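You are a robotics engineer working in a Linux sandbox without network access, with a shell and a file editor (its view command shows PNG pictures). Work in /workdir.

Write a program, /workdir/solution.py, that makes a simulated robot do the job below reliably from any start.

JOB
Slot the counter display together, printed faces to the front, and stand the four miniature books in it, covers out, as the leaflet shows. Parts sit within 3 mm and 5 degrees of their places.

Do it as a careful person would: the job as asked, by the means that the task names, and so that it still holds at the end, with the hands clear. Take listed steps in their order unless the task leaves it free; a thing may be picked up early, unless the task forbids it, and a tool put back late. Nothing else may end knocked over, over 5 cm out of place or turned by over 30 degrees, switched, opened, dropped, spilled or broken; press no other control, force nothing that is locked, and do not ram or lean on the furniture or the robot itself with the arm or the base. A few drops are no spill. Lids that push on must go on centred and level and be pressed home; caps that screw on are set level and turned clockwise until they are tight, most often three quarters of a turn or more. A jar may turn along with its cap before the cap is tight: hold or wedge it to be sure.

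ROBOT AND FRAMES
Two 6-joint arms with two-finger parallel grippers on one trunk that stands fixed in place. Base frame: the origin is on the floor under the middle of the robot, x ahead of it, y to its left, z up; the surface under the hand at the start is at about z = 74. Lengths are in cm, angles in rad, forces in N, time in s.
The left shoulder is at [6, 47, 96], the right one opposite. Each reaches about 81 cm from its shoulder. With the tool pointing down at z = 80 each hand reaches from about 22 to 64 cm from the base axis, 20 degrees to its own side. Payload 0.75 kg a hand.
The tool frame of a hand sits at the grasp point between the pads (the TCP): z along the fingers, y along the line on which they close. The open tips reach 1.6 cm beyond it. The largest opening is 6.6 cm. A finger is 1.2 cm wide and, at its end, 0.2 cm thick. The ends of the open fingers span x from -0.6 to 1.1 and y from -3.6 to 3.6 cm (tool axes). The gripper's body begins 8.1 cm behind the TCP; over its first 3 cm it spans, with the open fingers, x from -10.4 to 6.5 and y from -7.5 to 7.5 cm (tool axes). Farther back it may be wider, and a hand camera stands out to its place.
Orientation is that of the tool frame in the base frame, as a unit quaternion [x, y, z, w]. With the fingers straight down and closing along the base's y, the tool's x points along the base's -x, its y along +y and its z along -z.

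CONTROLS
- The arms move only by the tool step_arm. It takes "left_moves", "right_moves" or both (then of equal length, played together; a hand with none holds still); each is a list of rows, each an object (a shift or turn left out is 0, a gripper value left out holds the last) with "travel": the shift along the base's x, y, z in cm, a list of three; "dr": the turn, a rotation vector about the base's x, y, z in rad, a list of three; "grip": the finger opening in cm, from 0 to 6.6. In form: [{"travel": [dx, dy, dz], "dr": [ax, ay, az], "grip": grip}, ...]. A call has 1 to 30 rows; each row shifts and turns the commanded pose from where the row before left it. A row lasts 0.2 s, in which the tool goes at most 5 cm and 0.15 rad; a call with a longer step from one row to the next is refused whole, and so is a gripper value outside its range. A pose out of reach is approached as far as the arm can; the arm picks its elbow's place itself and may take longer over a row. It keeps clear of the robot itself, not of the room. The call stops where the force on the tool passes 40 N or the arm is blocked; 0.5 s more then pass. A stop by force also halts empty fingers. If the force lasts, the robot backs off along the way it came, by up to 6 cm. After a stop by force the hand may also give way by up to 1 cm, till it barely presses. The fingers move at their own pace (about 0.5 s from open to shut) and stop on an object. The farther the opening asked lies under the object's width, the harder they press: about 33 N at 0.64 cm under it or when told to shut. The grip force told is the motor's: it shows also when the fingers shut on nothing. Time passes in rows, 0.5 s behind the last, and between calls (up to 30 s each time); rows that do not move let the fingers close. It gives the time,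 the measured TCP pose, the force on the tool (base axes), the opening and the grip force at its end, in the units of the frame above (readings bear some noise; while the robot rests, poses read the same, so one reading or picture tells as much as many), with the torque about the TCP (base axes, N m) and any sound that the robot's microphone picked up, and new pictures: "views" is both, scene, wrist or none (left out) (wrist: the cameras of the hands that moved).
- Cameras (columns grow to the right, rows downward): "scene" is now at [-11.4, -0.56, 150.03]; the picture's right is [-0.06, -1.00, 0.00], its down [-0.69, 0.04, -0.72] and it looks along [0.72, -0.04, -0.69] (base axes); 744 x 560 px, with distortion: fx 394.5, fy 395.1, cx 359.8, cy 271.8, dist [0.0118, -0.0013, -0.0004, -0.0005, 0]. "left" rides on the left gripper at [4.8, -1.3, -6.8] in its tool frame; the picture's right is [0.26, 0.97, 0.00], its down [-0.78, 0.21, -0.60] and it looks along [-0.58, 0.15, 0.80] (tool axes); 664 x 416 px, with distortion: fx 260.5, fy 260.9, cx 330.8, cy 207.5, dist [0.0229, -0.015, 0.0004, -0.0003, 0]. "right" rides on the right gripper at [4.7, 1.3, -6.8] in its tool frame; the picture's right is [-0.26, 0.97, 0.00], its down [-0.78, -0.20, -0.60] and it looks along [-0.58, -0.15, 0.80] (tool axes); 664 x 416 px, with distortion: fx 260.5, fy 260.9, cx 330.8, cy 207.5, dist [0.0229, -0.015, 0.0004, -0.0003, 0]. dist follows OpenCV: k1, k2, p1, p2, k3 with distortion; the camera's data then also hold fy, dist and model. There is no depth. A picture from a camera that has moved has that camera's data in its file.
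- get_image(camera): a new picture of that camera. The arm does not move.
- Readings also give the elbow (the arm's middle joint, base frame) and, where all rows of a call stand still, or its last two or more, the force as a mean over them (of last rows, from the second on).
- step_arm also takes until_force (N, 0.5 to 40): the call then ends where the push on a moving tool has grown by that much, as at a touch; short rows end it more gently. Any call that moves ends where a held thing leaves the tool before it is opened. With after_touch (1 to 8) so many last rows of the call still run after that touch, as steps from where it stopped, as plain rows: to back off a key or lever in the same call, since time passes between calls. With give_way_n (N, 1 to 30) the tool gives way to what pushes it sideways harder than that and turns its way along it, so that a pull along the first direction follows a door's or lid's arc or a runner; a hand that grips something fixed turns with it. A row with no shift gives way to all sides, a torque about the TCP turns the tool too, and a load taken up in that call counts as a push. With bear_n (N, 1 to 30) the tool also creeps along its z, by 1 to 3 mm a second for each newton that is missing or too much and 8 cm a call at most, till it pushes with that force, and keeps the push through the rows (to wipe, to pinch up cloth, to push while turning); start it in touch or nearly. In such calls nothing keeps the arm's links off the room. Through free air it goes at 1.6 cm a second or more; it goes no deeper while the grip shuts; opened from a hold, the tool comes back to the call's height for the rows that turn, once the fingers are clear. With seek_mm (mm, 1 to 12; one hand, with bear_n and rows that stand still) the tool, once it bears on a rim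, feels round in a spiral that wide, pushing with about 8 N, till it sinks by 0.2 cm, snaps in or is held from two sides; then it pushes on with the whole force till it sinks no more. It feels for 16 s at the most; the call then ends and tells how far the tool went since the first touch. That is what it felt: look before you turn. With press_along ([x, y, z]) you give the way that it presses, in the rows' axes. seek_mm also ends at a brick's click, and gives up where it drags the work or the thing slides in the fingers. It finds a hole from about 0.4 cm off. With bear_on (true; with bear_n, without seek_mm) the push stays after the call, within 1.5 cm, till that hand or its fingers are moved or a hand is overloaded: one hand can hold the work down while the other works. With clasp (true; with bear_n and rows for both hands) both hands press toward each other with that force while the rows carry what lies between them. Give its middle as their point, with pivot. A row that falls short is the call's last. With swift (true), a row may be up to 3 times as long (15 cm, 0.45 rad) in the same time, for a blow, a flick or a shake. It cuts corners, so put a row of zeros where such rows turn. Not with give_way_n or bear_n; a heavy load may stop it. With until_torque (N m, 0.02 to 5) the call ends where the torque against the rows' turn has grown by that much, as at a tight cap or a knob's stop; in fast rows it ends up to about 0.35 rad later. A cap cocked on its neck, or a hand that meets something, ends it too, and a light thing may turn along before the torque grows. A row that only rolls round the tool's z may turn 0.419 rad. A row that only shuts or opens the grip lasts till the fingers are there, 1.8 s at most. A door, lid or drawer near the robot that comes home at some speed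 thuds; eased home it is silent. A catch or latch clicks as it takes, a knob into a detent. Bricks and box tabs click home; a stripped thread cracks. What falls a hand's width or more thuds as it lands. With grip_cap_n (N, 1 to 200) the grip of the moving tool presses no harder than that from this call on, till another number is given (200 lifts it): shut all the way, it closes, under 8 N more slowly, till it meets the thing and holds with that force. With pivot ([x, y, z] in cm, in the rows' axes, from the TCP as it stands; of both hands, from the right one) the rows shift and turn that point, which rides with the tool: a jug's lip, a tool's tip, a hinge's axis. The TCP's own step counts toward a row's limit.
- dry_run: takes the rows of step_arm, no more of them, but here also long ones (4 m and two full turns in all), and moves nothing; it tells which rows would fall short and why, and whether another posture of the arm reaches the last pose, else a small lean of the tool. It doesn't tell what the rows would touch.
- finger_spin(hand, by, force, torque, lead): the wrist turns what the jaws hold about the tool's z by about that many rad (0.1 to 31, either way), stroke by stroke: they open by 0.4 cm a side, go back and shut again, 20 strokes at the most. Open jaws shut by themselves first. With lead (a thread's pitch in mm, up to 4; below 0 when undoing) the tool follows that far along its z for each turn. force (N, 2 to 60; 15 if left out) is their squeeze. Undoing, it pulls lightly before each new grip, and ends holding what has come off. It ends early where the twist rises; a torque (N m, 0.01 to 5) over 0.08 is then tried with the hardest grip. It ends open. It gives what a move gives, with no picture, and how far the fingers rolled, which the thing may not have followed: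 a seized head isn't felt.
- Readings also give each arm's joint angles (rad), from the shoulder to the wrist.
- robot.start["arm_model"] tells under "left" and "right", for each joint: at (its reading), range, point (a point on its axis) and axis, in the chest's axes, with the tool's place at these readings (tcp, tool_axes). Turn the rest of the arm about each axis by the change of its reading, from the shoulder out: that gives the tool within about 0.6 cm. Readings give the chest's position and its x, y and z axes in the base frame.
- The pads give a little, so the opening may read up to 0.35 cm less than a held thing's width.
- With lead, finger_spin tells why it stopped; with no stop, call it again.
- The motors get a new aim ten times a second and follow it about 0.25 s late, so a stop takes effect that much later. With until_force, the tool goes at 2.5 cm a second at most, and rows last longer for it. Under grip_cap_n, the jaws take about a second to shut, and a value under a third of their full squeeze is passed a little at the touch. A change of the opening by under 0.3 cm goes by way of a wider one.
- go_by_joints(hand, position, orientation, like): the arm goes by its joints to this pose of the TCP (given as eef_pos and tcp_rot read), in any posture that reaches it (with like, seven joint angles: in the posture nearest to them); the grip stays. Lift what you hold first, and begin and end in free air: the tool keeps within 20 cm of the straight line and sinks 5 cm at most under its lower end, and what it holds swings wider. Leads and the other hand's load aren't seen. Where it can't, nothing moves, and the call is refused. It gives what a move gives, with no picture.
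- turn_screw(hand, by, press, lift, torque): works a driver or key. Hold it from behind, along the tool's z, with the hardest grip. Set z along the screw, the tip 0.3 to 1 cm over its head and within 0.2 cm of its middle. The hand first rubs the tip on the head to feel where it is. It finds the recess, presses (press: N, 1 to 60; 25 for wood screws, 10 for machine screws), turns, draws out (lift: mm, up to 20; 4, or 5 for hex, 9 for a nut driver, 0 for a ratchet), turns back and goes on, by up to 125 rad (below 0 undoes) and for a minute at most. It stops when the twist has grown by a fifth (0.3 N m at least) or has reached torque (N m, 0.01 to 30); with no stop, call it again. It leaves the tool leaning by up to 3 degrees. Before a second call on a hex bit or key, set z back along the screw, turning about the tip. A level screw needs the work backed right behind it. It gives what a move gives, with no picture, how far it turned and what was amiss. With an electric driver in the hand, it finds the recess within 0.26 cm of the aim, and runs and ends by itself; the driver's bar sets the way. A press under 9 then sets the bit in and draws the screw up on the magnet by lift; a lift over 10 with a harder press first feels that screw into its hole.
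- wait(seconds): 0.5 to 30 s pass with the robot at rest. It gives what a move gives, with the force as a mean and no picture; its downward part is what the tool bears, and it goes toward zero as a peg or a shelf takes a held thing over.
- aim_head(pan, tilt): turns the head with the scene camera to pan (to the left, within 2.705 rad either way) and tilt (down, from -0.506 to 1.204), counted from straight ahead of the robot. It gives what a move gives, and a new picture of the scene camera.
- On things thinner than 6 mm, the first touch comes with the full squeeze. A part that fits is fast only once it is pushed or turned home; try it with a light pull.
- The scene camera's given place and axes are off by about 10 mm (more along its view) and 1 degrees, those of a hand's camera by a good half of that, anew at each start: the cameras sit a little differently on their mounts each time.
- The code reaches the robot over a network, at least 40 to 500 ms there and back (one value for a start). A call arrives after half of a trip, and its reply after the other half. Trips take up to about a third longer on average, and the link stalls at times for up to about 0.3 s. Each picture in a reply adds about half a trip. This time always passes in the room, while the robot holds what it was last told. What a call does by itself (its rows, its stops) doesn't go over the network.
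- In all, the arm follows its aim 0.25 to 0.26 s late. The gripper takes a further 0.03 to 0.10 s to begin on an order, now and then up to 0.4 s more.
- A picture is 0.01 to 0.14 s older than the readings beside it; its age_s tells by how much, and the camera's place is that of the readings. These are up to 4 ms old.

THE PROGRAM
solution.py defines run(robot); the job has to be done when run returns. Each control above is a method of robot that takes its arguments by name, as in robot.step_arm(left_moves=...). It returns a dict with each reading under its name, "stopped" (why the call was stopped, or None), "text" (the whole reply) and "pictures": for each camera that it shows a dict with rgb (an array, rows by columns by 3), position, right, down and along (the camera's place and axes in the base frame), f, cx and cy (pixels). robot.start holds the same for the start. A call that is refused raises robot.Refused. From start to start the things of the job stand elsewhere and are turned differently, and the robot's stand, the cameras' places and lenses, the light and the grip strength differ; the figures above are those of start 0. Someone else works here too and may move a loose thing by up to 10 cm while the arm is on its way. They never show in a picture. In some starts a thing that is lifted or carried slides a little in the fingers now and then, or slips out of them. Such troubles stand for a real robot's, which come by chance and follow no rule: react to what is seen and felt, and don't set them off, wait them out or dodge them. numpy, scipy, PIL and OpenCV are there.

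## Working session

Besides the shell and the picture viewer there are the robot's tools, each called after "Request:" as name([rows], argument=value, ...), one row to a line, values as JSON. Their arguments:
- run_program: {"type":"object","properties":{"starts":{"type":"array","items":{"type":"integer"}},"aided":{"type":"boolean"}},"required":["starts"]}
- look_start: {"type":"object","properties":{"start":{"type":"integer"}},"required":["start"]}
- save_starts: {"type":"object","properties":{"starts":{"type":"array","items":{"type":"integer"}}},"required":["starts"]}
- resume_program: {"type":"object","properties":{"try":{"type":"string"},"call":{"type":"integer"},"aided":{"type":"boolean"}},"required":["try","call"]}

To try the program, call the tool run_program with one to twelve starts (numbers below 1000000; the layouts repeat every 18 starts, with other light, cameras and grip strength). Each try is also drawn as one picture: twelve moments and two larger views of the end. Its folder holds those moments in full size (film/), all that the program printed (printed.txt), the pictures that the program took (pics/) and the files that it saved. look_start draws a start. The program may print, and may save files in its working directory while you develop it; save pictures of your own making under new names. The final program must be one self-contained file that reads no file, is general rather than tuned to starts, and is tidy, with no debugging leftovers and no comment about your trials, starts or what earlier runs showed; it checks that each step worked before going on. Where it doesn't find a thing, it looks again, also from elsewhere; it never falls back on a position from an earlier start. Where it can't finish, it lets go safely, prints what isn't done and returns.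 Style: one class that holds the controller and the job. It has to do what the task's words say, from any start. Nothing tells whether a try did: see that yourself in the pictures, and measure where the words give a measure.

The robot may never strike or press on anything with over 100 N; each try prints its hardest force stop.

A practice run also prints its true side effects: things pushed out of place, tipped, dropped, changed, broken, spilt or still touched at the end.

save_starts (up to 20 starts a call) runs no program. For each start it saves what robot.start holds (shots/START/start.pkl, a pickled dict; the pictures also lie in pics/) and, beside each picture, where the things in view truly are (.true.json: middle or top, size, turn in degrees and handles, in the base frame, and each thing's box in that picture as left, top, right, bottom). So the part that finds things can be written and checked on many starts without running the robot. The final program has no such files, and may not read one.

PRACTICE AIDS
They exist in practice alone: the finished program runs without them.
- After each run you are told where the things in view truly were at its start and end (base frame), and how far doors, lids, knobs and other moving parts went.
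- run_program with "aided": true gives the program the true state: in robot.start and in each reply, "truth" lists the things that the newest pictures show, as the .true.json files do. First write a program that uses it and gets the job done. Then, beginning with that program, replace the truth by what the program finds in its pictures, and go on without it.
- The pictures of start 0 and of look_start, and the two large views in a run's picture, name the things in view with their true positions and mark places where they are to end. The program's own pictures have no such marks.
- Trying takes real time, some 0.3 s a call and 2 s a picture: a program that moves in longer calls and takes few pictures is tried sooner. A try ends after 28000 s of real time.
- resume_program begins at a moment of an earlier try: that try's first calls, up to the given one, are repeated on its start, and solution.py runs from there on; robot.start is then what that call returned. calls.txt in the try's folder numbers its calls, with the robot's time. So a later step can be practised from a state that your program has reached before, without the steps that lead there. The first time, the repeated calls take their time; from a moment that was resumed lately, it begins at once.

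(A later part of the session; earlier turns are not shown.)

```bash
cd /workdir; cat src/i_take.py src/k_books.py src/l_job.py src/z_run.py
```

```text
    # ------------------------------------------------------------ taking and letting go

    def hand_room(self, hand, poses, gap, boxes):
        """How far the arm is from its limits, and the hand from the boxes, at poses of the tool."""
        (angles, room), boxes = self.angles_for(hand, poses), boxes + BODY
        return room, np.minimum.reduce([clearance(poses, HAND_SKIN, boxes) - 0.3,
                                        clearance(poses, finger_skin(gap), boxes),
                                        forearm_room(hand.arm, angles, boxes) - 0.5])

    def strain(self, hand, places, grip, gap, boxes, entries=()):
        """For places of a part, what it costs to come to this grip on it and to lift it.  Over 100 rules it out.

        entries are poses that the part passes, in its place's axes."""
        poses = np.vstack([places @ grip, places @ grip @ shift(z=-APPROACH), LIFT @ places @ grip,
                           *(places @ entry @ grip for entry in entries)])
        room, clear = (values.reshape(-1, len(places)).min(0) for values in self.hand_room(hand, poses, gap, boxes))
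        lacks = np.maximum([3 - room, 1.5 - room, 0.8 - clear], 0)
        return np.dot([1, 3, 4], lacks) + 100 * ((room < 0.3) | (clear < 0.1))

    def staleness(self, name, grip):
        """After a trouble, grasps that are not yet tried come first."""
        return 1.5 * self.grasps_used[name, grip.tobytes()] * bool(self.setbacks)

    def choose(self, hand, name, goal, entries=(), extra=()):
        """The best of the usual and these extra grasps for taking a part and setting it down at the goal.

        The step's ends are alike, so its own axes may be turned round."""
        boxes = self.boxes(self.things(name))
        best, halves = Record(cost=np.inf), (0, 180) if name == "step" and self.frames[name].parent is None else (0,)
        for (cost, *grips), half in product([*grasps(name, self.shapes[name]), *extra], halves):
            cost += self.staleness(name, grips[0])
            places = self.pose(name) @ turn(z=half), goal
            for place, passes, grip, gap in zip(places, ((), entries), grips, OPENINGS[name]):
                if cost < best.cost:
                    cost += self.strain(hand, place[None], grip, gap, boxes, passes)[0]
            if cost < best.cost:
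                best = Record(cost=cost, taking=grips[0], carrying=grips[1], half=half)
        self.frames[name].pose = self.frames[name].pose @ turn(z=best.half)
        return best

    def expect(self, name, *cameras):
        before = self.pose(name)
        if not self.inspect(name, *cameras) or abs(difference(self.pose(name), before)[5]) > 25 * DEG:
            raise RuntimeError(f"the {name} is not where it was")
        if self.gone:
            raise RuntimeError(f"the {min(self.gone)} is no longer in its place")

    def reach(self, hand, name, grasp, gap, depth, slack):
        """Brings the open fingers to a grasp on a thing, looking on the way.

        depth is how far before the grasp the fingertips pass the thing's outside."""
        def tool(back):
            return self.pose(name) @ grasp @ shift(z=-back)

        def room():
            return self.hand_room(hand, tool(0)[None], gap, self.boxes(self.things(name)))[1][0]

        def follow():
            self.expect(name, *(HANDS if self.other(hand).held else [hand.name]), "scene")
            if room() < min(planned - 0.7, 0):
                raise RuntimeError(f"the {name} has moved to where the fingers have no room")

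        planned, near = room(), min(depth + 0.6, APPROACH - RUN_UP)
        self.travel(hand, tool(APPROACH), gap)
        follow()
        self.stroke(hand, tool(near + RUN_UP), tool(near))
        follow()
        if np.any(self.miss(hand, tool(near), [(0, 0, TIP)], tool(0)) > slack):
            self.settle(hand, tool(near + RUN_UP), tool(near), slack)
        self.stroke(hand, tool(near + RUN_UP), tool(0), free=False)

    def span(self, name, grip):
        """How wide a part is between the fingers, and how far they open for it."""
        across = np.abs(grip[:3, 1])
        if name in CARDS and across[1] < 0.5:
            return WAISTS[name][0], 2.2 if WAISTS[name][0] < 2 else min(OPEN, WAISTS[name][0] + 1.6)
        size = self.shapes[name].high - self.shapes[name].low
        width = 0.3 if name in CARDS else size[across.argmax()] / across.max()
        return width, min(OPENINGS[name][0], width + 2.2)

    def holding(self, hand):
        """Whether the shut fingers stand as far apart as they do on the part that they took."""
        return max(0.4 * hand.width, hand.width - 0.5) < hand.gap < hand.width + 0.3

    def take(self, hand, name, grasp):
        """Grasps a part and lifts it out of its place, or takes it over from the other hand."""
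        if grasp.cost > 100:
            raise RuntimeError(f"there is no way to grasp the {name}")
        self.grasps_used[name, grasp.taking.tobytes()] += 1
        hand.width, gap = self.span(name, grasp.taking)
        tool, top = self.pose(name) @ grasp.taking, carry(self.pose(name), self.shapes[name].rim)[:, 2].max()
        depth = min((top - carry(tool, [0, 0, TIP])[2]) / -tool[2, 2], 3.3)
        if name in self.fallen:
            depth = 0.7 if hand.width > 1 else 2.6
        self.reach(hand, name, grasp.taking, gap, depth, (0.25, 0.15 if gap > hand.width + 0.9 else 0.05, 0.3))
        self.set_gap(hand, 0.0)
        if not self.holding(hand):
            self.let_go(hand, gap)
            raise RuntimeError(f"the fingers missed the {name}")
        giver, slotted = self.other(hand), name in CARDS and self.frames[name].parent
        rise = shift(*self.pose(name)[:3, 2] * 2.5) if slotted else shift(z=2.5)
        hand.held = name
        self.frames[hand.hold].pose = shift(z=TIP - 0.3)
        self.frames[name].parent = hand.hold
        self.frames[name].pose = inverse(grasp.carrying @ self.frames[hand.hold].pose)
        if giver.held == name:
            giver.held = None
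            self.let_go(giver, giver.width + (0.45 if giver.width > 1 else 1.9))
        else:
            self.slide(hand, rise @ self.pose(hand.name), 0.6, free=False)

    def tool_for(self, hand, pose):
        """The pose of the tool that puts the held part at this pose."""
        return pose @ inverse(self.pose(hand.held)) @ self.pose(hand.name)

    def let_go(self, hand, gap, parent=None):
        """Opens the fingers and draws them back."""
        self.send(hand, [hand.aim, self.slack_aim(hand)])
        if hand.held:
            attach(self.frames, hand.held, parent)
        hand.held = hand.errand = None
        self.set_gap(hand, gap)
        self.slide(hand, self.pose(hand.name) @ shift(z=-APPROACH), 1.0, free=False)

    def put(self, hand, goal):
        """Sets the held part down at a free place."""
        name, hand.errand = hand.held, goal
        self.travel(hand, self.tool_for(hand, shift(z=3) @ goal))
        if not self.inspect(name, hand.name, "scene") and not self.holding(hand):
            raise RuntimeError(f"the {name} has slipped out of the fingers")
        for height in (1, -0.15):
            start, end = (self.tool_for(hand, shift(z=rise) @ goal) for rise in (2.5, height))
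            self.stroke(hand, start, end, free=height > 0)
        self.let_go(hand, min(OPEN, hand.width + 2.2))
        self.come_to_rest(name, goal)

    def come_to_rest(self, name, place):
        """Notes that a part rests as it would at this place, but for a level shift and turn."""
        middle = shift(z=self.shapes[name].high[2] / 2)
        six = difference(self.frames[name].pose @ middle, place @ middle) * [1, 1, 0, 0, 0, 1]
        self.frames[name].pose = displaced(place @ middle, six) @ inverse(middle)

    def midway(self):
        """The y between the two holders, where the table has its middle."""
        return np.mean([self.pose(name)[1, 3] for name in HOLDERS])

    def free_places(self, name, ways):
        """Places on level ground where a part could rest in these ways, the nearest first."""
        shape, here = self.shapes[name], self.pose(name)[:3, 3]
        spots = here + corners(range(-20, 21, 2), range(-54, 55, 2) if name in CARDS else range(-20, 21, 2), [0])
        spots[:, 2] = self.ground(spots)
        low = max(30, self.front + shape.high[0] + 1.5), self.midway() - 49, 0
        high = min(56, self.front + 40 - shape.high[2]), self.midway() + 49, TABLE_Z + 1
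        spots = spots[np.all((spots > low) & (spots < high), axis=1)]
        poses = np.vstack([shift(*spot) @ ways for spot in spots[np.argsort(np.hypot(*(spots - here)[:, :2].T))]])
        base = (poses[:, :3, :3] @ corners(*zip(shape.low, shape.high)).T + poses[:, :3, 3:]).transpose(0, 2, 1)
        poses = poses[np.ptp(self.ground(base.reshape(-1, 3)).reshape(-1, 8), axis=1) == 0]
        return poses[clearance(shift(z=1.3) @ poses, shape.rim, self.boxes(self.things(name)), 0) > 1.2]

    def set_aside(self, hand):
        """Sets the held part down at the nearest free place where the hand has room.

        A card cannot stand.  It is leant toward where it is to lie, or else taken back to its rails."""
        yaws = yaw_of(self.pose(hand.held)) + np.array([0, -30, 30, -60, 60])
        ways = stances(self.shapes[hand.held], yaws, RESTS[1:3] if hand.held in CARDS else RESTS[:1])
        for place in self.free_places(hand.held, ways):
            goal = place @ turn(x=-55 * place[2, 1])
            poses = self.tool_for(hand, np.array([goal, shift(z=3) @ goal]))
            poses = np.vstack([poses, poses @ shift(z=-APPROACH)])
            if np.min(self.hand_room(hand, poses, OPEN, self.boxes(self.things()))) > 1.5:
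                return self.put(hand, goal)
        if hand.held not in CARDS:
            raise RuntimeError(f"there is no free place for the {hand.held}")
        holder, rack = RACKS[hand.held]
        return self.put(hand, self.pose(holder) @ shift(z=0.7) @ rack)

    # ------------------------------------------------------------ the plinth

    def plinth_room(self, poses, *but):
        boxes = self.boxes(self.things(*self.group("plinth"), *but))
        return clearance(poses, self.shapes["plinth"].rim, boxes, 0)

    def work_place(self):
        """Where the plinth is best worked on.

        That is well on the table and in reach, between the holders, and facing the left arm."""
        xs, ys = max(36, self.front + SUPPORT) + np.arange(3), self.midway() + np.arange(-8, 8.1, 0.5)
        spots = corners(xs, ys, [TABLE_Z])
        poses = np.array([shift(*spot) @ turn(z=WORK_YAW) for spot in spots])
        reach = np.linalg.norm((spots - self.hands["right"].arm.points[1])[:, :2], axis=1)
        merit = (4 * np.minimum(self.plinth_room(poses, "step"), 2.2) - 0.7 * np.maximum(reach - 57, 0)
                 - np.abs(spots[:, :2] - [max(36, self.front + SUPPORT + 2), -6]) @ [0.4, 0.3])
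        return poses[np.argmax(merit)]

    def footing(self, poses):
        """For poses of the plinth, how far the second nearest of its corners lies inside the table's edge."""
        ahead = poses[:, 0, :3] @ corners([-8.5, 8.5], [-5.8, 5.8], [0]).T
        return np.sort(ahead, axis=1)[:, 1] + poses[:, 0, 3] - self.front

    def plinth_path(self, goal):
        """The roomiest of a few ways to push the plinth over the table to the goal."""
        start = self.pose("plinth")
        x, yaw = start[0, 3], yaw_of(start)
        ways = [[(goal[0, 3] + short, goal[1, 3], yaw)] for short in (0, 1.5, 3)]
        ways += [[(x, goal[1, 3], yaw), *way] for way in ways] + [[], [(x, goal[1, 3], yaw_of(goal))]]
        paths = []
        for stops in ways:
            poses = [start] + [shift(a, b, TABLE_Z) @ turn(z=angle) for a, b, angle in stops] + [goal]
            path = np.vstack([line(a, b, 1.0) for a, b in zip(poses, poses[1:])])
            lack = np.maximum([2 - self.plinth_room(path, "step"), 1.5 - self.footing(path)], 0)
            paths.append(((lack ** 2).sum() + 0.02 * len(path), path))
        return min(paths, key=lambda entry: entry[0])[1]

    def shelve_step(self):
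        """Takes the step to a free place on the cross panels' holder."""
        hand = self.hands["right"]
        self.take(hand, "step", self.choose(hand, "step", self.pose("cross holder") @ SHELF, extra=leaning_grasps()))
        self.put(hand, self.pose("cross holder") @ SHELF)

    def drag(self, path):
        """Pinches an end of the plinth, one fingertip in its slot, and takes it along the path as far as the arm can.

        An end that hangs over the table's edge is raised, lest it catch there."""
        start, boxes, gap = self.pose("plinth"), self.boxes(self.things("plinth")), 2.9
        best = (0, None)
        ways = product(self.hands.values(), (1, -1), (0, -4, 4), (0, -20, 20), (90, -90))
        for hand, end, along, tilt, across in ways:
            grasp = pinch((end * (7.6 + gap / 2), along, 1.5), tilt, 0, across=across)
            poses = np.array([start, *path]) @ grasp
            angles, room = self.angles_for(hand, poses)
            able = ((np.minimum(room, self.angles_for(hand, poses @ shift(z=-APPROACH))[1]) > 1.5)
                    & (np.abs(np.diff(angles, axis=0, prepend=angles[:1])).max(1) < 1))
            key = hand.name, end, along
            cost = abs(along) / 2 + abs(tilt) / 4 + 1.2 * self.grasps_used[key]
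            if np.append(able, False).argmin() - cost + 10 > best[0]:
                for back in (0, APPROACH):
                    able &= self.hand_room(hand, poses @ shift(z=-back), gap, boxes)[1] > 0.8
                count = np.append(able, False).argmin() - 1
                merit = count - cost + 10 * (count == len(path))
                if count > 0 and merit > best[0]:
                    best = merit, (hand, grasp, count, key)
        if best[1] is None:
            raise RuntimeError("the plinth cannot be reached")
        hand, grasp, count, key = best[1]
        self.grasps_used[key] += 1
        self.reach(hand, "plinth", grasp, gap, 0.5, (0.4, 0.09, 0.25))
        for radius in (0.2, 0.35):
            if self.miss(hand, self.pose("plinth") @ grasp, [(0, 0, TIP)], start)[2] > 0.3:
                self.wiggle(hand, (0, 0, TIP), radius, 0.1)
        self.set_gap(hand, 0.0)
        if 1.9 < hand.gap < 2.6 and np.abs(difference(self.pose("plinth"), start)[:3]).max() < 1.5:
            poses = np.array([self.pose("plinth"), *path[:count]]) @ inverse(self.pose("plinth")) @ self.pose(hand.name)
            poses[:, 2, 3] += 0.1 + 0.3 * (self.footing(start[None])[0] < 1 and poses[0, 0, 3] < start[0, 3])
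            self.play(hand, self.path_for(hand, poses), free=False)
            self.frames["plinth"].pose = path[count - 1]
        self.let_go(hand, 2.7)
        self.expect("plinth", hand.name, "scene")

    def set_plinth(self):
        """Brings the plinth to where both hands reach all of it."""
        goal = self.work_place()
        for attempt in range(7):
            off, leave = difference(goal, self.pose("plinth")), attempt + 4 * self.setbacks
            if np.hypot(*off[:2]) < 1.3 + 0.1 * leave and abs(off[5]) < (5.5 + 0.5 * leave) * DEG:
                return
            path = self.plinth_path(goal)
            shelved = np.linalg.norm(difference(self.pose("cross holder") @ SHELF, self.pose("step"))[:3]) < 1.5
            if not shelved and clearance(path, self.shapes["plinth"].rim, self.boxes(["step"]), 0).min() < 2.5:
                self.shelve_step()
            else:
                self.drag(path)
        raise RuntimeError("the plinth does not come to its place")

    # ------------------------------------------------------------ the books

    def watch_side(self, name, pose):
        """Looks at that narrow side of a book which faces along the x axis of this pose."""
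        hand = self.worker(name)
        self.watch(hand, carry(pose, corners([2.9], [0], [2, 4, 6, 8])), yaw_of(pose), 38 + 25 * abs(pose[2, 0]))
        if not self.inspect(name, hand.name, "scene"):
            raise RuntimeError(f"the {name} is not where it was")

    def check_facing(self, name):
        """Looks at a book's narrow sides till it is plain which is the spine, and at which end that has its title."""
        for side in (1, -1):
            if self.votes[name][0] < 0.5:
                self.watch_side(name, self.pose(name) @ turn(z=0 if self.pose(name)[1, 0] * side > 0 else 180))
        if self.votes[name][1] < 0.5 and self.pose(name)[2, 0] < 0.7:
            self.watch_side(name, self.pose(name) @ turn(z=180))

    def strains(self, name, places, grips):
        """A table of what it costs to hold a book by each of the grips at each of the places."""
        hand, boxes = self.worker(name), self.boxes(self.things(name))
        table = np.full((len(grips), len(places)), 100.0)
        for row, grip in zip(table, grips):
            down = -(places @ grip)[:, 2, 2]
            able = (down > 0.4) & (self.angles_for(hand, places @ grip)[1] > 0.3)
            if able.any():
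                gap = self.span(name, grip)[1]
                row[able] = 3 * (1 - down[able]) + self.strain(hand, places[able], grip, gap, boxes)
        return table

    def plan_turn(self, name):
        """The first of up to three moves that stand a book where it can be taken from the side of its cover."""
        shape, pose = self.shapes[name], self.pose(name)
        grips, usual = all_round(shape), [grip for _, grip, _ in grasps(name, shape)]
        taking = self.strains(name, pose[None], grips) + [[self.staleness(name, grip)] for grip in grips]
        goals = self.free_places(name, stances(shape, range(-10, 350, 30), RESTS[:1] if pose[2, 2] > 0.9 else RESTS))
        if taking.min() >= 100 or not len(goals):
            return Record(cost=np.inf)
        goals = goals[np.unique((np.linspace(0, 1, 900) ** 2 * (len(goals) - 1)).astype(int))]
        holding = self.strains(name, goals, grips) + 0.05 * np.linalg.norm(goals[:, :2, 3] - pose[:2, 3], axis=1)
        onward = (self.strains(name, goals, usual) + self.strains(name, self.seat(name)[None], usual)).min(0)
        onward += 100 * (goals[:, 2, 2] < 0.9)
        for _ in range(2):
            onward = np.minimum(onward, 6 + (holding + (holding + onward).min(1, keepdims=True)).min(0))
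        costs = taking + holding + onward
        grip, goal = np.unravel_index(costs.argmin(), costs.shape)
        return Record(cost=costs.min(), name=name, taking=grips[grip], carrying=grips[grip], goal=goals[goal])

    def turn_book(self, names):
        """Moves that one of these books which is soonest made ready to be taken."""
        plans = [plan for plan in map(self.plan_turn, names) if plan.cost < 100]
        if not plans:
            raise RuntimeError("none of the books can be reached")
        plan = min(plans, key=lambda plan: plan.cost)
        hand = self.worker(plan.name)
        self.take(hand, plan.name, plan)
        self.put(hand, plan.goal)
        self.expect(plan.name, hand.name, "scene")

    def next_book(self, names):
        """The book that is easiest to put in, the left ones first.

        Where none can be put in as it stands or lies, one is turned."""
        for _ in range(7):
            for name in names:
                self.check_facing(name)
            costs = [self.grasp_for(name).cost + 0.3 * SEATS[name][0, 3] + 1.1 - 3 * bool(self.frames[name].parent)
                     + 100 * (self.pose(name)[2, 2] < 0.9) for name in names]
            if min(costs) < 90:
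                return names[np.argmin(costs)]
            self.turn_book([name for name in names if self.frames[name].parent is None])
        raise RuntimeError("none of the books can be reached")

    def review(self):
        """Looks at the books once more from above their covers, and takes those off the list that have moved."""
        hand, plinth = self.hands["left"], self.pose("plinth")
        tops = np.vstack([carry(self.seat(name), corners([-2.8, 2.8], [-1.1], [8.3])) for name in BOOKS])
        self.watch(hand, tops, yaw_of(plinth) - 90 + (0, -20, 20)[self.setbacks % 3], 50, 17)
        unseen = {name for name in BOOKS if not self.inspect(name, *HANDS)}
        self.gone = self.gone - set(BOOKS) | unseen
        if self.gone:
            raise RuntimeError(f"the {min(self.gone)} is not to be seen in its place")
        self.done = [name for name in self.done if name not in BOOKS or self.fault(name) < 0.25 or self.seated(name)]

    # ------------------------------------------------------------ the job

    def assemble(self):
        """Goes on with the leaflet's steps from where they stand."""
        for hand in self.hands.values():
            if hand.errand is not None:
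                self.put(hand, hand.errand)
        if not self.done and not self.fallen and not self.hands["left"].held:
            self.set_plinth()
        while True:
            waiting = [name for name in ORDER if name not in self.done]
            if not waiting:
                self.review()
                if len(self.done) == len(ORDER):
                    return
            elif seated := [name for name in waiting if self.seated(name)]:
                self.tick_off(seated[0])
            else:
                self.fit_in(self.hands["left"].held or self.next_book(waiting) if waiting[0] in BOOKS else waiting[0])

    def back_out(self):
        """Takes the hands, with what they still hold, out of the work."""
        self.note(self.robot.wait(seconds=1))
        for hand in self.hands.values():
            if hand.held and not self.holding(hand):
                slotted = hand.held in CARDS and self.entering(hand.held)
                self.dropped.add(hand.held)
                self.fallen |= self.dropped & set(CARDS)
                self.let_go(hand, OPENINGS[hand.held][1], "plinth" if slotted else None)
            elif hand.held and self.entering(hand.held):
                rise = GATES[hand.held][0] + 2 - self.offsets(hand.held)[:, 2].min()
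                self.slide(hand, shift(z=rise) @ self.pose(hand.name), 0.6, free=False)
            elif self.room_along(hand, hand.angles, self.boxes(self.things()))[0] < min(0.3 + 0.4 * self.setbacks, 1.9):
                self.slide(hand, shift(z=3) @ self.pose(hand.name) @ shift(z=0 if hand.held else -2), 0.6, free=False)

    def withdraw(self):
        """Sets down whatever is still held, and takes the hands clear."""
        with suppress(RuntimeError, self.robot.Refused):
            self.back_out()
        for hand in self.hands.values():
            with suppress(RuntimeError, self.robot.Refused):
                if hand.held:
                    self.set_aside(hand)
                self.park(hand)

    def work(self):
        """Does the whole job, goes on after troubles, and says how it ended."""
        surveyed = False
        for _ in range(25):
            try:
                if not surveyed:
                    self.survey()
                    surveyed, self.setbacks = True, 0
                else:
                    self.back_out()
                    self.take_stock()
                self.assemble()
                break
            except (RuntimeError, self.robot.Refused) as trouble:
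                print("Trouble:", trouble)
                self.setbacks += 1
                if self.setbacks > 6:
                    break
        self.withdraw()
        missing = [name for name in ORDER if name not in self.done or name in self.gone]
        print("Not in place: " + ", ".join(missing) if missing else "The display is assembled and the books are in it.")


def run(robot):
    Assembler(robot).work()
```

```bash
cd /workdir; cat src/j_fit.py; cat t83.py t85.py t82.py
```

```text
    # ------------------------------------------------------------ fitting the parts in

    def seat(self, name):
        return self.pose("plinth") @ SEATS[name]

    def worker(self, name):
        return self.hands["left" if name in SIDES + BOOKS else "right"]

    def stand_by(self, hand, name, grasp):
        """Takes the other hand to where it sees a part go into its seat."""
        seat, entry = self.seat(name), GATES[name][0]
        tools = [shift(z=rise) @ seat @ grasp @ shift(z=-back)
                 for rise, back in ((0, 0), (entry + 2, 0), (0, APPROACH))]
        wide = min(self.shapes[name].high[0], 7.5)
        points = carry(seat, corners(np.linspace(-wide, wide, 5), [0], np.linspace(entry * 0.4, entry + 3, 3)))
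        azimuth = yaw_of(self.pose("plinth")) - (90 if hand.name == "right" else 0) + (0, -25, 25)[self.setbacks % 3]
        self.watch(self.other(hand), points, azimuth, busy=self.angles_for(hand, np.array(tools))[0])

    def foot(self, hand):
        """The two ends of the held part's foot, in the tool's axes."""
        wide = min(self.shapes[hand.held].high[0], 7.5)
        return carry(inverse(self.pose(hand.name)) @ self.pose(hand.held), [(-wide, 0, 0), (wide, 0, 0)])

    def offsets(self, name):
        """How far the two ends of a part's foot are from their places, in the seat's axes."""
        wide = min(self.shapes[name].high[0], 7.5)
        ends = np.array([(-wide, 0, 0), (wide, 0, 0)])
        return carry(inverse(self.seat(name)) @ self.pose(name), ends) - ends

    def berth(self, name, height):
        """The pose at this height over its seat in which a part is in line with those that stand there.

        The middle panel keeps a little to the front till it has passed the step's edge."""
        seat = self.seat(name)
        if name == "header":
            back = inverse(seat) @ self.pose("back")
            return seat @ shift(-back[0, 3]) @ back @ shift(z=15 + height)
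        if name not in CROSSES + ("step",):
            return seat @ shift(z=height)
        crossing = (SEATS[name][1, 3], 0, min(height, GATES[name][0]) + 1.4)
        left, right = (carry(inverse(seat) @ self.pose(side), crossing) for side in SIDES)
        middle = (left + right)[:2] / 2 - [0, 0.12 * (name == "middle" and height > 5)]
        return seat @ shift(*middle, height) @ turn(z=np.arctan2(*(right - left)[1::-1]) / DEG)

    def over(self, hand, height):
        return self.tool_for(hand, self.berth(hand.held, height))

    def height(self, name):
        """How high over its seat the higher end of a part's foot is."""
        return self.offsets(name)[:, 2].max()

    def astray(self, hand):
        """How far the held part's foot is out of line, along and across."""
        level = self.offsets(hand.held)[:, 2].mean()
        return self.miss(hand, self.over(hand, level), self.foot(hand), self.seat(hand.held))[:2]

    def line_up(self, hand, start, height):
        """Brings the held part into line at this height, as both hands' cameras see it."""
        name = hand.held
        slack = np.array(SLACKS[name])
        for _ in range(3):
            self.settle(hand, self.over(hand, start), self.over(hand, height),
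                        [*slack, 0.3], self.foot(hand), self.seat(name))
            self.expect(name, *HANDS)
            if np.all(self.astray(hand) < slack + 0.1) and np.ptp(self.offsets(name)[:, 2]) < 0.3:
                return

    def push(self, hand, start, end, aside=(0, 0)):
        """Lowers the held part in one stroke, and works it down where it catches on an edge."""
        name, middle = hand.held, self.foot(hand).mean(0)
        aim = shift(*self.seat(name)[:2, :2] @ aside)
        self.stroke(hand, aim @ self.over(hand, start), aim @ self.over(hand, end), middle, free=False)
        for radius in (0.25, 0.35):
            if self.height(name) > end + 0.25 and np.all(self.astray(hand) < 0.42):
                self.wiggle(hand, middle, radius, 0.2)
        self.expect(name, *HANDS)

    def thread(self, hand):
        """Takes the held part through each of the narrow places over its seat."""
        name, ceiling = hand.held, np.inf
        for gate in GATES[name]:
            for attempt in range(7):
                start = min(gate + 0.45 + RUN_UP, max(ceiling, gate + 1.2))
                if self.height(name) < gate - 0.3:
                    break
                if attempt == 6:
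                    raise RuntimeError(f"the {name} does not go in")
                if attempt or gate == GATES[name][0]:
                    self.line_up(hand, start, gate + 0.45)
                else:
                    start = self.height(name)
                self.push(hand, start, gate - 0.6)
            ceiling = gate - 0.4

    def sidle(self, hand):
        """Takes the step in between the sides, which may lean.

        It goes in askew, so that one back corner comes first and eases its side outward."""
        middle = (inverse(self.seat("step")) @ self.berth("step", 10))[0, 3]
        way = (-1 if middle > 0 else 1) * (-1) ** self.setbacks

        def tool(aside, height, yaw):
            place = shift(middle + way * aside, 0, height) @ turn(z=way * yaw) @ shift(y=-2)
            return self.tool_for(hand, self.seat("step") @ place)

        self.settle(hand, tool(-0.5, 14.6, 6), tool(-0.5, 13, 6), 0.22, self.foot(hand), self.seat("step"))
        self.expect("step", *HANDS)
        for stops in ([(-0.5, 10.9, 6)], [(0.4, 10.9, 6), (0.4, 8.7, 6)], [(-middle * way, 7.8, 0)]):
            for stop in stops:
                self.slide(hand, tool(*stop), 0.35, free=False)
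            self.expect("step", *HANDS)
            if self.height("step") > stops[-1][1] + 0.85:
                raise RuntimeError("the step does not go in")

    def entering(self, name):
        """Whether a part is over its seat and between the others."""
        offsets = self.offsets(name)
        return np.abs(offsets[:, :2]).max() < 3.5 and offsets[:, 2].min() < GATES[name][0] + 1

    def porch(self, name):
        """Where a part waits before it goes in, in its seat's axes."""
        return shift(0, -2 * (name not in CARDS), GATES[name][0] + 2)

    def grasp_for(self, name):
        entries = [self.porch(name) @ turn(z=yaw) for yaw in ((-7, 7) if name == "step" else (0,))]
        return self.choose(self.worker(name), name, self.seat(name) @ shift(z=DROPS.get(name, 0)), entries)

    def cramped(self, hand):
        """Whether the held part has slid so far in the fingers that the hand has no room at its seat."""
        tool = self.over(hand, DROPS.get(hand.held, 0))
        return np.min(self.hand_room(hand, tool[None], OPENINGS[hand.held][1], self.boxes(self.things()))) < -0.15

    def fetch(self, name):
        """Takes a part and holds it over its seat."""
        hand = self.worker(name)
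        if hand.held and name not in CARDS and self.cramped(hand):
            self.set_aside(hand)
        if name in self.fallen:
            self.retrieve(name)
        if name == "step" and not hand.held and self.grasp_for(name).cost > 100:
            self.shelve_step()
        if not hand.held:
            grasp = self.grasp_for(name)
            self.stand_by(hand, name, grasp.carrying)
            self.take(hand, name, grasp)
        if not self.entering(name):
            self.travel(hand, self.tool_for(hand, self.seat(name) @ self.porch(name)))
        self.stand_by(hand, name, inverse(self.pose(name)) @ self.pose(hand.name))
        self.expect(name, *HANDS)
        if name not in CARDS and self.cramped(hand):
            raise RuntimeError(f"the {name} has slid in the fingers")
        return hand

    def centre(self, hand, start, weights):
        """Sets the held part down from this height, and again while it lands beside its place, along or across."""
        name, aside = hand.held, np.zeros(2)
        for attempt in range(5):
            self.push(hand, start, -0.1, aside)
            off = self.offsets(name).mean(0)[:2] * np.sign(weights)
            if np.linalg.norm(off * weights) < 0.11 + 0.015 * attempt:
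                return
            aside -= 0.6 * off

    def lower(self, hand):
        """Takes the held part from its last narrow place down to its seat.

        A cross panel may slide the last of the way by itself."""
        name = hand.held
        if name == "header":
            self.centre(hand, 1.4, (1, 0))
        elif name in CARDS:
            self.push(hand, self.height(name), DROPS.get(name, -0.1))
        else:
            if self.height(name) > 3:
                self.slide(hand, self.over(hand, 2), 0.6, free=False)
            self.line_up(hand, 2, 0.5)
            self.centre(hand, 2, (0.6, 1.2) if name == "step" else (1, 1))
        if self.height(name) > (GATES[name][-1] - 0.6 if name in CROSSES else 0.4):
            raise RuntimeError(f"the {name} does not go home")

    def fault(self, name):
        """How far (cm) a part that has been let go is from its place; 5 degrees count as 0.3."""
        if self.frames[name].parent != "plinth":
            return np.inf
        offsets = self.offsets(name)
        if name in CARDS:
            return max(0.8 * self.height(name), abs(offsets[:, 0].mean()) * (name == "header"))
        if name == "step":
            return np.abs(offsets * [0.8, 1.2, 0.8]).max()
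        return max(np.linalg.norm(offsets.mean(0)), 0.06 * abs(wrap(yaw_of(self.pose(name)) - yaw_of(self.seat(name)))))

    def seated(self, name):
        """Whether a part is in its place.  After each try, less is asked of it."""
        return self.fault(name) < min((0.195 if name in SIDES + CROSSES else 0.13) + 0.035 * self.tries[name], 0.3)

    def fit_in(self, name):
        """Puts a part in its place, and looks whether it stays there."""
        if self.tries[name] >= 5:
            raise RuntimeError(f"the {name} does not stay in its place")
        hand = self.fetch(name)
        if name != "step":
            self.thread(hand)
        elif self.height(name) > 7:
            self.sidle(hand)
        self.lower(hand)
        self.let_go(hand, OPENINGS[name][1], "plinth")
        self.tries[name] += 1
        if name not in CARDS:
            self.come_to_rest(name, SEATS[name])
        elif self.height(name) > 0.6:
            landings = [SEATS[name], self.frames[name].pose]
            self.likeliest(self.look(*HANDS), [name, "plinth", *self.done], [], landings, 1.0)
        self.expect(name, *HANDS)
        self.setbacks = 0

    def tick_off(self, name):
        """Counts a part as done.  One that stands in slots can do no more than lean."""
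        self.done.append(name)
        self.fallen.discard(name)
        if name in SIDES + CROSSES:
            lean = rotvec(inverse(SEATS[name]) @ self.frames[name].pose)[0] / DEG
            self.frames[name].pose = SEATS[name] @ turn(x=lean)
from mock import *
from t82 import cases
from multiprocessing import Pool
def state(run,n,k):
    m=Mock(int(run.split('start')[1])%18); F=load_fit(run,k); m.frames=F.after; m.setbacks=1; m.front=F.views[0].front
    m.fallen.add(n)
    return m,F
def one(c):
    i,(run,n,k,t)=c; m,F=state(run,n,k); t0=time.time()
    ok=m.find(n,F.views)
    r=m.refit(F.views,[n],m.things(n)) if ok else None
    mid=m.pose(n)@shift(z=m.shapes[n].high[2]/2); hold=RACKS[n][0]
    th=[x for x in F.truth if NAMES.get(x['name'])==hold][0]; off=(m.pose(hold)[:3,3]-th['centre'])*[1,1,0]
    msg='%d %s %s %s err %s yaw %.0f/%.0f tilt %.0f/%.0f %.1fs'%(i,n,m.frames[n].parent,r and '%d/%.2f best %.2f %s'%(r.count[n],r.share[n],r.best[n],n in r.shown),(mid[:3,3]-t[0]-off).round(1),wrap(yaw_of(mid)),t[1],np.arccos(mid[2,2])/DEG,t[2],time.time()-t0)
    pickle.dump({k:frame(p.pose,p.parent,bool(p.shape)) for k,p in m.frames.items()},open('/workdir/tmp/fall_%d.pkl'%i,'wb'))
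    return msg,overlay(F.views[0],m.frames,300,'auto',[n])
if __name__=='__main__':
    C=[c for c in enumerate(cases()) if len(sys.argv)<2 or str(c[0]) in sys.argv[1:]]
    R=Pool(2).map(one,C,1)
    for r in R: print(r[0])
    sheet([r[1] for r in R],5)
from t83 import *
import mock
C=cases(); ims=[]
for i in map(int,sys.argv[1:]):
    run,n,k,t=C[i]; m,F=state(run,n,k); of,os_=mock.fit,mock.search
    def mid(p): return ((p@shift(z=m.shapes[n].high[2]/2))[:3,3]-t[0]).round(1)
    def f(fr,v,g,*a,**kw):
        p=fr[n].pose; r=of(fr,v,g,*a,**kw)
        if fr[n].parent is None and r.share[n]>.4: print('   fit',mid(p),'->',mid(fr[n].pose),fr[n].pose[2,:3],r.count[n],'%.2f'%r.share[n])
        return r
    def s(*a):
        r=os_(*a); print('  search',*['%.2f %s'%(x,mid(p)) for x,p in r[:2]]); return r
    mock.fit,mock.search=f,s; print(i,n,t,m.find(n,F.views)); mock.fit,mock.search=of,os_
    ims+=[overlay(v,m.frames,250,'auto',[n]) for v in F.views]
sheet(ims,6)
from rp import *
import re
def cases():
    out=[]
    for f in sorted(glob.glob('/workdir/runs/034_*/log.txt')):
        for l in open(f):
            m=re.search(r'LANDED (\D+) (\d+) (.*)',l)
            if m:
                t=max(eval(m[3])[:2 if m[1]=='left side' else 1],key=lambda t:t[2]); out.append((f.split('/')[-2],m[1],int(m[2]),t))
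    for f in sorted(glob.glob('/workdir/runs/0*/log.txt')):
        if f.split('/')[-2]<'038': continue
        n=None
        for l in open(f):
            m=re.search(r'DROP (\D+) \d',l)
            if m and m[1] in CARDS: n=m[1]
            m=re.search(r'fit#(\d+) scene\+left\+right',l)
            if m and n:
                T=pickle.load(open(f[:-7]+'fit_%03d.pkl'%int(m[1]),'rb'))['truth']
                T=[(t['centre'],t['yaw'],t['tilt']) for t in T if NAMES.get(t['name'])==n or n in SIDES and t['name']=='side panel']
                out.append((f.split('/')[-2],n,int(m[1]),max(T or [([45,-20,75],0,0)],key=lambda t:t[2]))); n=None
    return out
if __name__=='__main__':
    ims=[]
    for i,(run,n,k,t) in enumerate(cases()):
        if str(i) not in sys.argv[1:]: continue
        F=load_fit(run,k); print(i,run,n,k,t)
        for v in F.views:
            c=carry(inverse(placed(F.after,v.camera)),[t[0]]); p=project(v,c)[0]; r=15*v.focal[0]/c[0,2]
            M=np.array([[125/r,0,125-p[0]*125/r],[0,125/r,125-p[1]*125/r]])
            im=cv2.warpAffine(np.clip(v.rgb[...,::-1]*1.1,0,255).astype('u1'),M,(250,250),flags=cv2.INTER_CUBIC); cv2.putText(im,str(i),(3,14),0,.5,(0,255,255)); ims.append(im)
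    sheet(ims,6)
```

```bash
cd /workdir; nproc; export OMP_NUM_THREADS=1; time python3 t83.py
```

```text
2
0 right side None 135/0.83 best 0.92 True err [-0.1  0.   0.1] yaw -7/150 tilt 90/90 19.5s
1 middle None 113/0.85 best 0.90 True err [0.1 0.2 0. ] yaw -22/-22 tilt 89/90 20.8s
2 left side None 162/0.94 best 1.00 True err [0.1 0.1 0.1] yaw -29/15 tilt 90/90 19.4s
3 lip None 181/0.84 best 0.85 True err [-0.  -0.1  0.1] yaw -46/-46 tilt 69/69 20.6s
4 right side None 149/0.84 best 0.89 True err [0.  0.2 0.2] yaw 91/-91 tilt 91/90 19.2s
5 header None None err [155.   16.2 -74. ] yaw 0/-145 tilt 0/0 21.1s
6 right side None 165/0.80 best 0.99 True err [-0.1 -0.   0.1] yaw -86/4 tilt 101/101 19.3s
7 middle None 95/0.84 best 0.89 True err [-0.2  0.2 -0.2] yaw -44/-44 tilt 91/92 19.8s
8 right side None 151/0.88 best 0.90 True err [0.  0.1 0.1] yaw -29/-110 tilt 81/81 22.0s
9 middle None 164/0.93 best 0.97 True err [0. 0. 0.] yaw 7/7 tilt 91/90 23.3s
10 left side None 149/0.81 best 0.86 True err [ 0.2 -0.1  0.1] yaw 7/80 tilt 94/93 20.7s
11 middle None 104/0.88 best 0.94 True err [-0.1  0.   0.1] yaw -4/-4 tilt 90/90 21.6s
12 right side None 142/0.84 best 0.84 True err [ 0.1 -0.  -0. ] yaw 2/91 tilt 101/101 21.1s
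13 back None None err [138.   33.3 -69.3] yaw 0/-83 tilt 0/64 22.8s
14 left side None 152/0.95 best 0.96 True err [-0.  -0.1  0.1] yaw -43/136 tilt 90/90 20.6s
15 lip None 138/0.67 best 0.68 True err [-0.   0.  -0.1] yaw -11/-11 tilt 97/98 21.8s
16 left side None 151/0.93 best 1.00 True err [ 0.2 -0.1  0.1] yaw -125/-117 tilt 90/90 21.6s
17 lip None 62/0.62 best 0.55 True err [34.7 20.  -0.3] yaw 105/-22 tilt 108/85 23.1s
18 right side None 158/0.90 best 0.93 True err [-0.  -0.2  0.1] yaw -23/-102 tilt 85/85 22.7s
19 lip None 45/0.91 best 0.84 True err [ 0.4  0.2 -0.6] yaw -77/-80 tilt 125/128 23.5s
20 left side None 165/0.73 best 0.91 True err [ 0.1 -0.1  0. ] yaw -60/34 tilt 99/99 21.4s
21 back None None err [ 0.9  8.1 10.3] yaw -44/-65 tilt 32/63 20.6s
22 lip None 124/0.69 best 0.80 True err [ 0.  -0.1  0.1] yaw -79/-79 tilt 112/112 20.9s
23 header None 138/0.89 best 0.90 True err [-0.1 -0.   0.1] yaw -138/-139 tilt 36/37 22.4s
24 left side None 187/0.72 best 0.84 True err [ 0.2 -0.1  0.1] yaw 1/123 tilt 96/97 19.3s
25 back None None err [-4.2  6.1 12.1] yaw -32/-64 tilt 32/66 21.6s
26 middle None 147/0.86 best 0.91 True err [-0.1  0.1  0. ] yaw 2/2 tilt 97/97 20.4s
27 lip None 183/0.70 best 0.82 True err [-0.1 -0.1  0.1] yaw -46/-47 tilt 93/93 19.8s
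28 header None 156/0.88 best 0.89 True err [-0.  -0.1  0.1] yaw -141/-142 tilt 48/48 21.9s
29 left side None 122/0.89 best 0.89 True err [ 0.  -0.3  0. ] yaw 42/-90 tilt 87/87 17.9s
real	5m24.226s
user	10m25.907s
sys	0m5.318s
```

```bash
cd /workdir; cat mock.py t84.py t72.py d8.py; cat ed.py
```

```text
"""kinematic dry run of the plan on the true layouts"""
exec(open('/workdir/rp.py').read().split("if __name__")[0])
def truth_frames(things):
    fr={}
    for t in things:
        n=t['name']
        if 'book' in n: k=n.split()[0]; yaw=t['yaw']+90
        elif n in NAMES and NAMES[n] in STANDS+('step',): k=NAMES[n]; yaw=t['yaw']
        else: continue
        fr[k]=frame(shift(*t['centre'])@turn(z=yaw)@shift(z=-t['size'][2]/2),None,SH[k])
    for c,(h,p) in RACKS.items(): fr[c]=frame(p,h,SH[c])
    return fr
import collections; T=collections.Counter()
class Mock(Assembler):
    def __init__(s,n):
        d=pickle.load(open(f'/workdir/shots/{n}/start.pkl','rb'))
        super().__init__(Record(start=d,Refused=ValueError,wait=lambda **k:None)); s.rows=0; s.pics=0; s.out=[]
        s.frames.update(truth_frames(json.load(open(f'/workdir/shots/{n}/pics/000_scene.true.json'))['things']))
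        s.votes={k:np.array([9.,9.]) for k in s.votes}; s.front=22.5 if n in(7,9) else 32.5 if n in(1,4,8,10,11,14) else 27.5
        for h in s.hands.values():
            v=develop(d['pictures'][h.name],np.ones(3)); s.lenses[h.name]=Record(size=v.size,focal=v.focal,centre=v.centre,dist=v.dist)
            s.play(h,s.angles_for(h,shift(32,38*h.side,101)@turn(z=-62*h.side)@turn(y=-33)@DOWN)[0])
    def note(s,r):
        if r: super().note(r)
    def play(s,h,path,gap=None,free=True):
        s.rows+=len(path)+3; h.angles=path[-1]; h.gap=h.gap if gap is None else gap; s.frames[h.name].pose=s.tool_at(h,h.angles)[0]
    def send(s,h,aims,gap=None): s.rows+=len(aims)+2
    def stroke(s,h,start,end,*a,**k):
        s.play(h,s.path_for(h,[start,*line(start,end,.28)]))
    def route(s,*a):
        t=time.time(); r=super().route(*a); T['route']+=time.time()-t; return r
    def turn_book(s,n): s.out.append('TURN'); super().turn_book(n)
    def put(s,h,g):
        s.out.append('put %s %.0f'%((g[:2,3]-s.pose(h.held)[:2,3]).round(),yaw_of(g))); super().put(h,g)
    def expect(s,name,*c):
        s.inspect(name); s.pics+=len(c)
        if s.frames[name].parent=='plinth': s.frames[name].pose=SEATS[name]
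    def likeliest(s,*a): pass
    def look(s,*a): pass
    def set_gap(s,h,g): h.gap=g if g>0 else h.width if s.width>2.4 else s.width
    def inspect(s,name,*c,**k):
        s.width=2.3 if name=='plinth' else 4 if name=='step' else 5.6 if name in BOOKS else .25; return True
    def choose(s,hand,name,*a,**k):
        t=time.time(); g=super().choose(hand,name,*a,**k); T['choose']+=time.time()-t; return g
    def take(s,hand,name,g):
        s.out.append('%s:%.1f t%.0f'%(name[:4],g.cost,np.arccos(-g.taking[2,2])/DEG)); super().take(hand,name,g)
    def drag(s,path):
        y=yaw_of(s.pose('plinth')); super().drag(path); s.out.append('drag %.0f r%.1f'%(wrap(yaw_of(s.pose('plinth'))-y),s.plinth_room(path).min())+' f%.1f'%s.footing(path).min())
if __name__=='__main__':
    import traceback
    for n in map(int,sys.argv[2:] or range(18)):
        m=Mock(n); t=time.time()
        try: exec(sys.argv[1])
        except RuntimeError as e: m.out.append('FAIL %s @%s'%(e,[f.name for f in traceback.extract_tb(e.__traceback__)][2:]))
        print(n,m.pose('plinth')[:2,3],'%.0fs %dp %.0fcpu'%(m.rows*.2,m.pics,time.time()-t),' | '.join(m.out))
from t83 import *
import traceback
class M2(Mock):
    def set_gap(s,h,g): h.gap=g if g>0 else h.width
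    def take(s,hand,name,g):
        T=s.pose(name)@g.taking
        s.out.append('%s %.1f w%.1f down%.0f'%(hand.name[0],g.cost,s.span(name,g.taking)[0],np.arccos(-T[2,2])/DEG)); Assembler.take(s,hand,name,g)
def one(c):
    i,(run,n,k,t)=c; m=M2(int(run.split('start')[1])%18); fr=full(pickle.load(open('/workdir/tmp/fall_%d.pkl'%i,'rb')))
    m.frames.update({k:p for k,p in fr.items() if p.shape}); m.fallen.add(n); m.setbacks=1
    for p in ORDER[:ORDER.index(n)]: m.frames[p]=frame(SEATS[p],'plinth',m.shapes[p]); m.done.append(p)
    t0=time.time()
    try: m.fit_in(n)
    except RuntimeError as e: m.out.append('FAIL %s @%s'%(e,[f.name for f in traceback.extract_tb(e.__traceback__)][2:]))
    return '%d %s %.0fs %.0fcpu '%(i,n,m.rows*.2,time.time()-t0)+' | '.join(m.out)
if __name__=='__main__':
    C=[c for c in enumerate(cases()) if len(sys.argv)<2 or str(c[0]) in sys.argv[1:]]
    for r in Pool(2).map(one,C,1): print(r)
"""replay of the pictures of an unaided try"""
from mock import *
class Pics(Assembler):
    def __init__(s,run):
        s.D=rundir(run); n=int(run.split('start')[1])
        d=pickle.load(open(f'/workdir/shots/{n}/start.pkl','rb'))
        s.true=truth_frames(json.load(open(f'/workdir/shots/{n}/pics/000_scene.true.json'))['things'])
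        super().__init__(Record(start=d,Refused=ValueError,wait=lambda **k:None,aim_head=lambda **k:None,get_image=s.image))
        s.M={h.name:s.frames[h.eye].pose for h in s.hands.values()}
        s.files=sorted(glob.glob(s.D+'/pics/*.png')); s.at=1; s.seen=[]
    def note(s,r):
        if r: super().note(r)
    def peek(s,camera):
        f=next(f for f in s.files if int(f.split('/')[-1][:3])>s.at and camera in f.split('/')[-1])
        p={k:np.array(v) if isinstance(v,list) else v for k,v in json.load(open(f[:-3]+'json')).items()}
        if camera in HANDS:
            h=s.hands[camera]; h.angles=backward(h.arm,camera_pose(p)@inverse(s.M[camera]))[0][0]; s.frames[camera].pose=s.tool_at(h,h.angles)[0]
        return f,p
    def image(s,camera):
        f,p=s.peek(camera); s.at=int(f.split('/')[-1][:3]); p['rgb']=cv2.imread(f)[...,::-1].copy(); return {'pictures':{camera:p}}
    def look(s,*c):
        for k in c: s.peek(k)
        s.views=super().look(*c); return s.views
    def play(s,h,path,gap=None,free=True):
        h.angles=path[-1]; h.gap=h.gap if gap is None else gap; s.frames[h.name].pose=s.tool_at(h,h.angles)[0]
    def err(s,n):
        return (s.pose(n)[:3,3]-s.true[n].pose[:3,3]).round(1),round(wrap(yaw_of(s.pose(n))-yaw_of(s.true[n].pose)))
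    def count_votes(s,n,v):
        super().count_votes(n,v)
        if n in BOOKS: print('  ',s.at,'votes',n,v[:,0],'->',s.votes[n][0].round(2),'err',*s.err(n))
    def find(s,n,*a,**k):
        r=super().find(n,*a,**k); print(s.at,'find',n,r,*s.err(n)); return r
    def refit(s,v,names,*a,**k):
        r=super().refit(v,names,*a,**k); print(s.at,'refit',names[0],' '.join('%s %d/%.2f'%(n,r.count[n],r.share[n]) for n in r.count if n in BOOKS)); return r
if __name__=='__main__':
    m=Pics(sys.argv[1]); m.survey()
    sheet([overlay(v,m.frames,600,'auto',list(BOOKS)) for v in m.views],3)
    pickle.dump((m.frames,m.votes,m.hands,m.whites,m.front,m.lenses),open('/workdir/tmp/p182.pkl','wb'))
class Drop(Dev):
    cut=None
    def play(s,hand,path,gap=None,free=True):
        if s.cut is not None and hand.held:
            cut=min(s.cut,len(path)-3); s.cut=None
            super().play(hand,path[:cut+1]); n=hand.held; s.say('DROP',n,cut,len(path))
            super().play(hand,path[cut+1:cut+3],1.5); s.set_gap(hand,0.0)
            raise EOFError
        super().play(hand,path,gap,free)
    def stock(s):
        for n in s.fallen: s.say('FOUND',n,s.frames[n].parent,s.pose(n)[:3,3],'up',s.pose(n)[2,:3],'err',s.error(n))
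    def expect(s,n,*c):
        try: super().expect(n,*c)
        finally:
            if n in s.fallen: s.say('   tips',*[carry(inverse(s.pose(n))@s.pose(h),[0,0,TIP]) for h in HANDS])
    def work(s):
        s.survey(); s.set_plinth(); rng=np.random.default_rng(int(s.robot.start['pictures']['scene']['rgb'].sum()))
        for n in ('left side',)+CROSSES+('header',):
            hand=s.worker(n); s.setbacks=0; s.look('scene')
            try:
                s.take(hand,n,s.grasp_for(n)); s.cut=int(rng.integers(4,20))
                s.travel(hand,s.tool_for(hand,s.seat(n)@s.porch(n)))
            except EOFError: pass
            except RuntimeError as e: s.cut=None; s.say('!! before',e)
            ok=False
            for s.setbacks in range(1,6):
                try:
                    s.back_out(); s.take_stock(); s.retrieve(n)
                    if not hand.held: s.take(hand,n,s.grasp_for(n))
                    s.expect(n,*HANDS,'scene'); ok=True; break
                except RuntimeError as e:
                    s.say('!!',e,[f.name for f in traceback.extract_tb(sys.exc_info()[2])][1:])
                    if s.setbacks>1 and ('no way' in str(e) or str(e).endswith('be seen')): break
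            s.say('RESULT',n,ok,s.setbacks); _print(n,ok,s.setbacks)
            try:
                if ok and n in SIDES: s.fit_in(n); s.tick_off(n); continue
                for h in s.hands.values():
                    if h.held:
                        s.travel(h,shift(25,85*h.side,85)@turn(z=50*h.side)@DOWN); s.let_go(h,6.6); s.frames[n].pose=shift(200,0,0)
                s.back_out()
                for h in s.hands.values(): s.park(h)
            except RuntimeError as e:
                s.say('!! after',e)
                if any(h.held for h in s.hands.values()): return
            if n in s.dropped: s.frames[n].pose=shift(200,0,0)
            s.fallen=set(); s.dropped=set()
def run(robot):
    try: Drop(robot).work()
    except Exception as e: log(traceback.format_exc()); _print(repr(e))
def sub(f,a,b):
    f=f if '.' in f else __import__('glob').glob('/workdir/src/%s*'%{'j':'j_fit','jg':'j_g'}.get(f,f+'_'))[0]
    s=open(f).read(); assert s.count(a)==1,(f,s.count(a),a); open(f,'w').write(s.replace(a,b))
def between(f,a,b,new):
    f=f if '.' in f else __import__('glob').glob('/workdir/src/%s*'%{'j':'j_fit','jg':'j_g'}.get(f,f+'_'))[0]
    s=open(f).read(); i=s.index(a); j=s.index(b,i) if b else len(s); open(f,'w').write(s[:i]+new+s[j:])
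```

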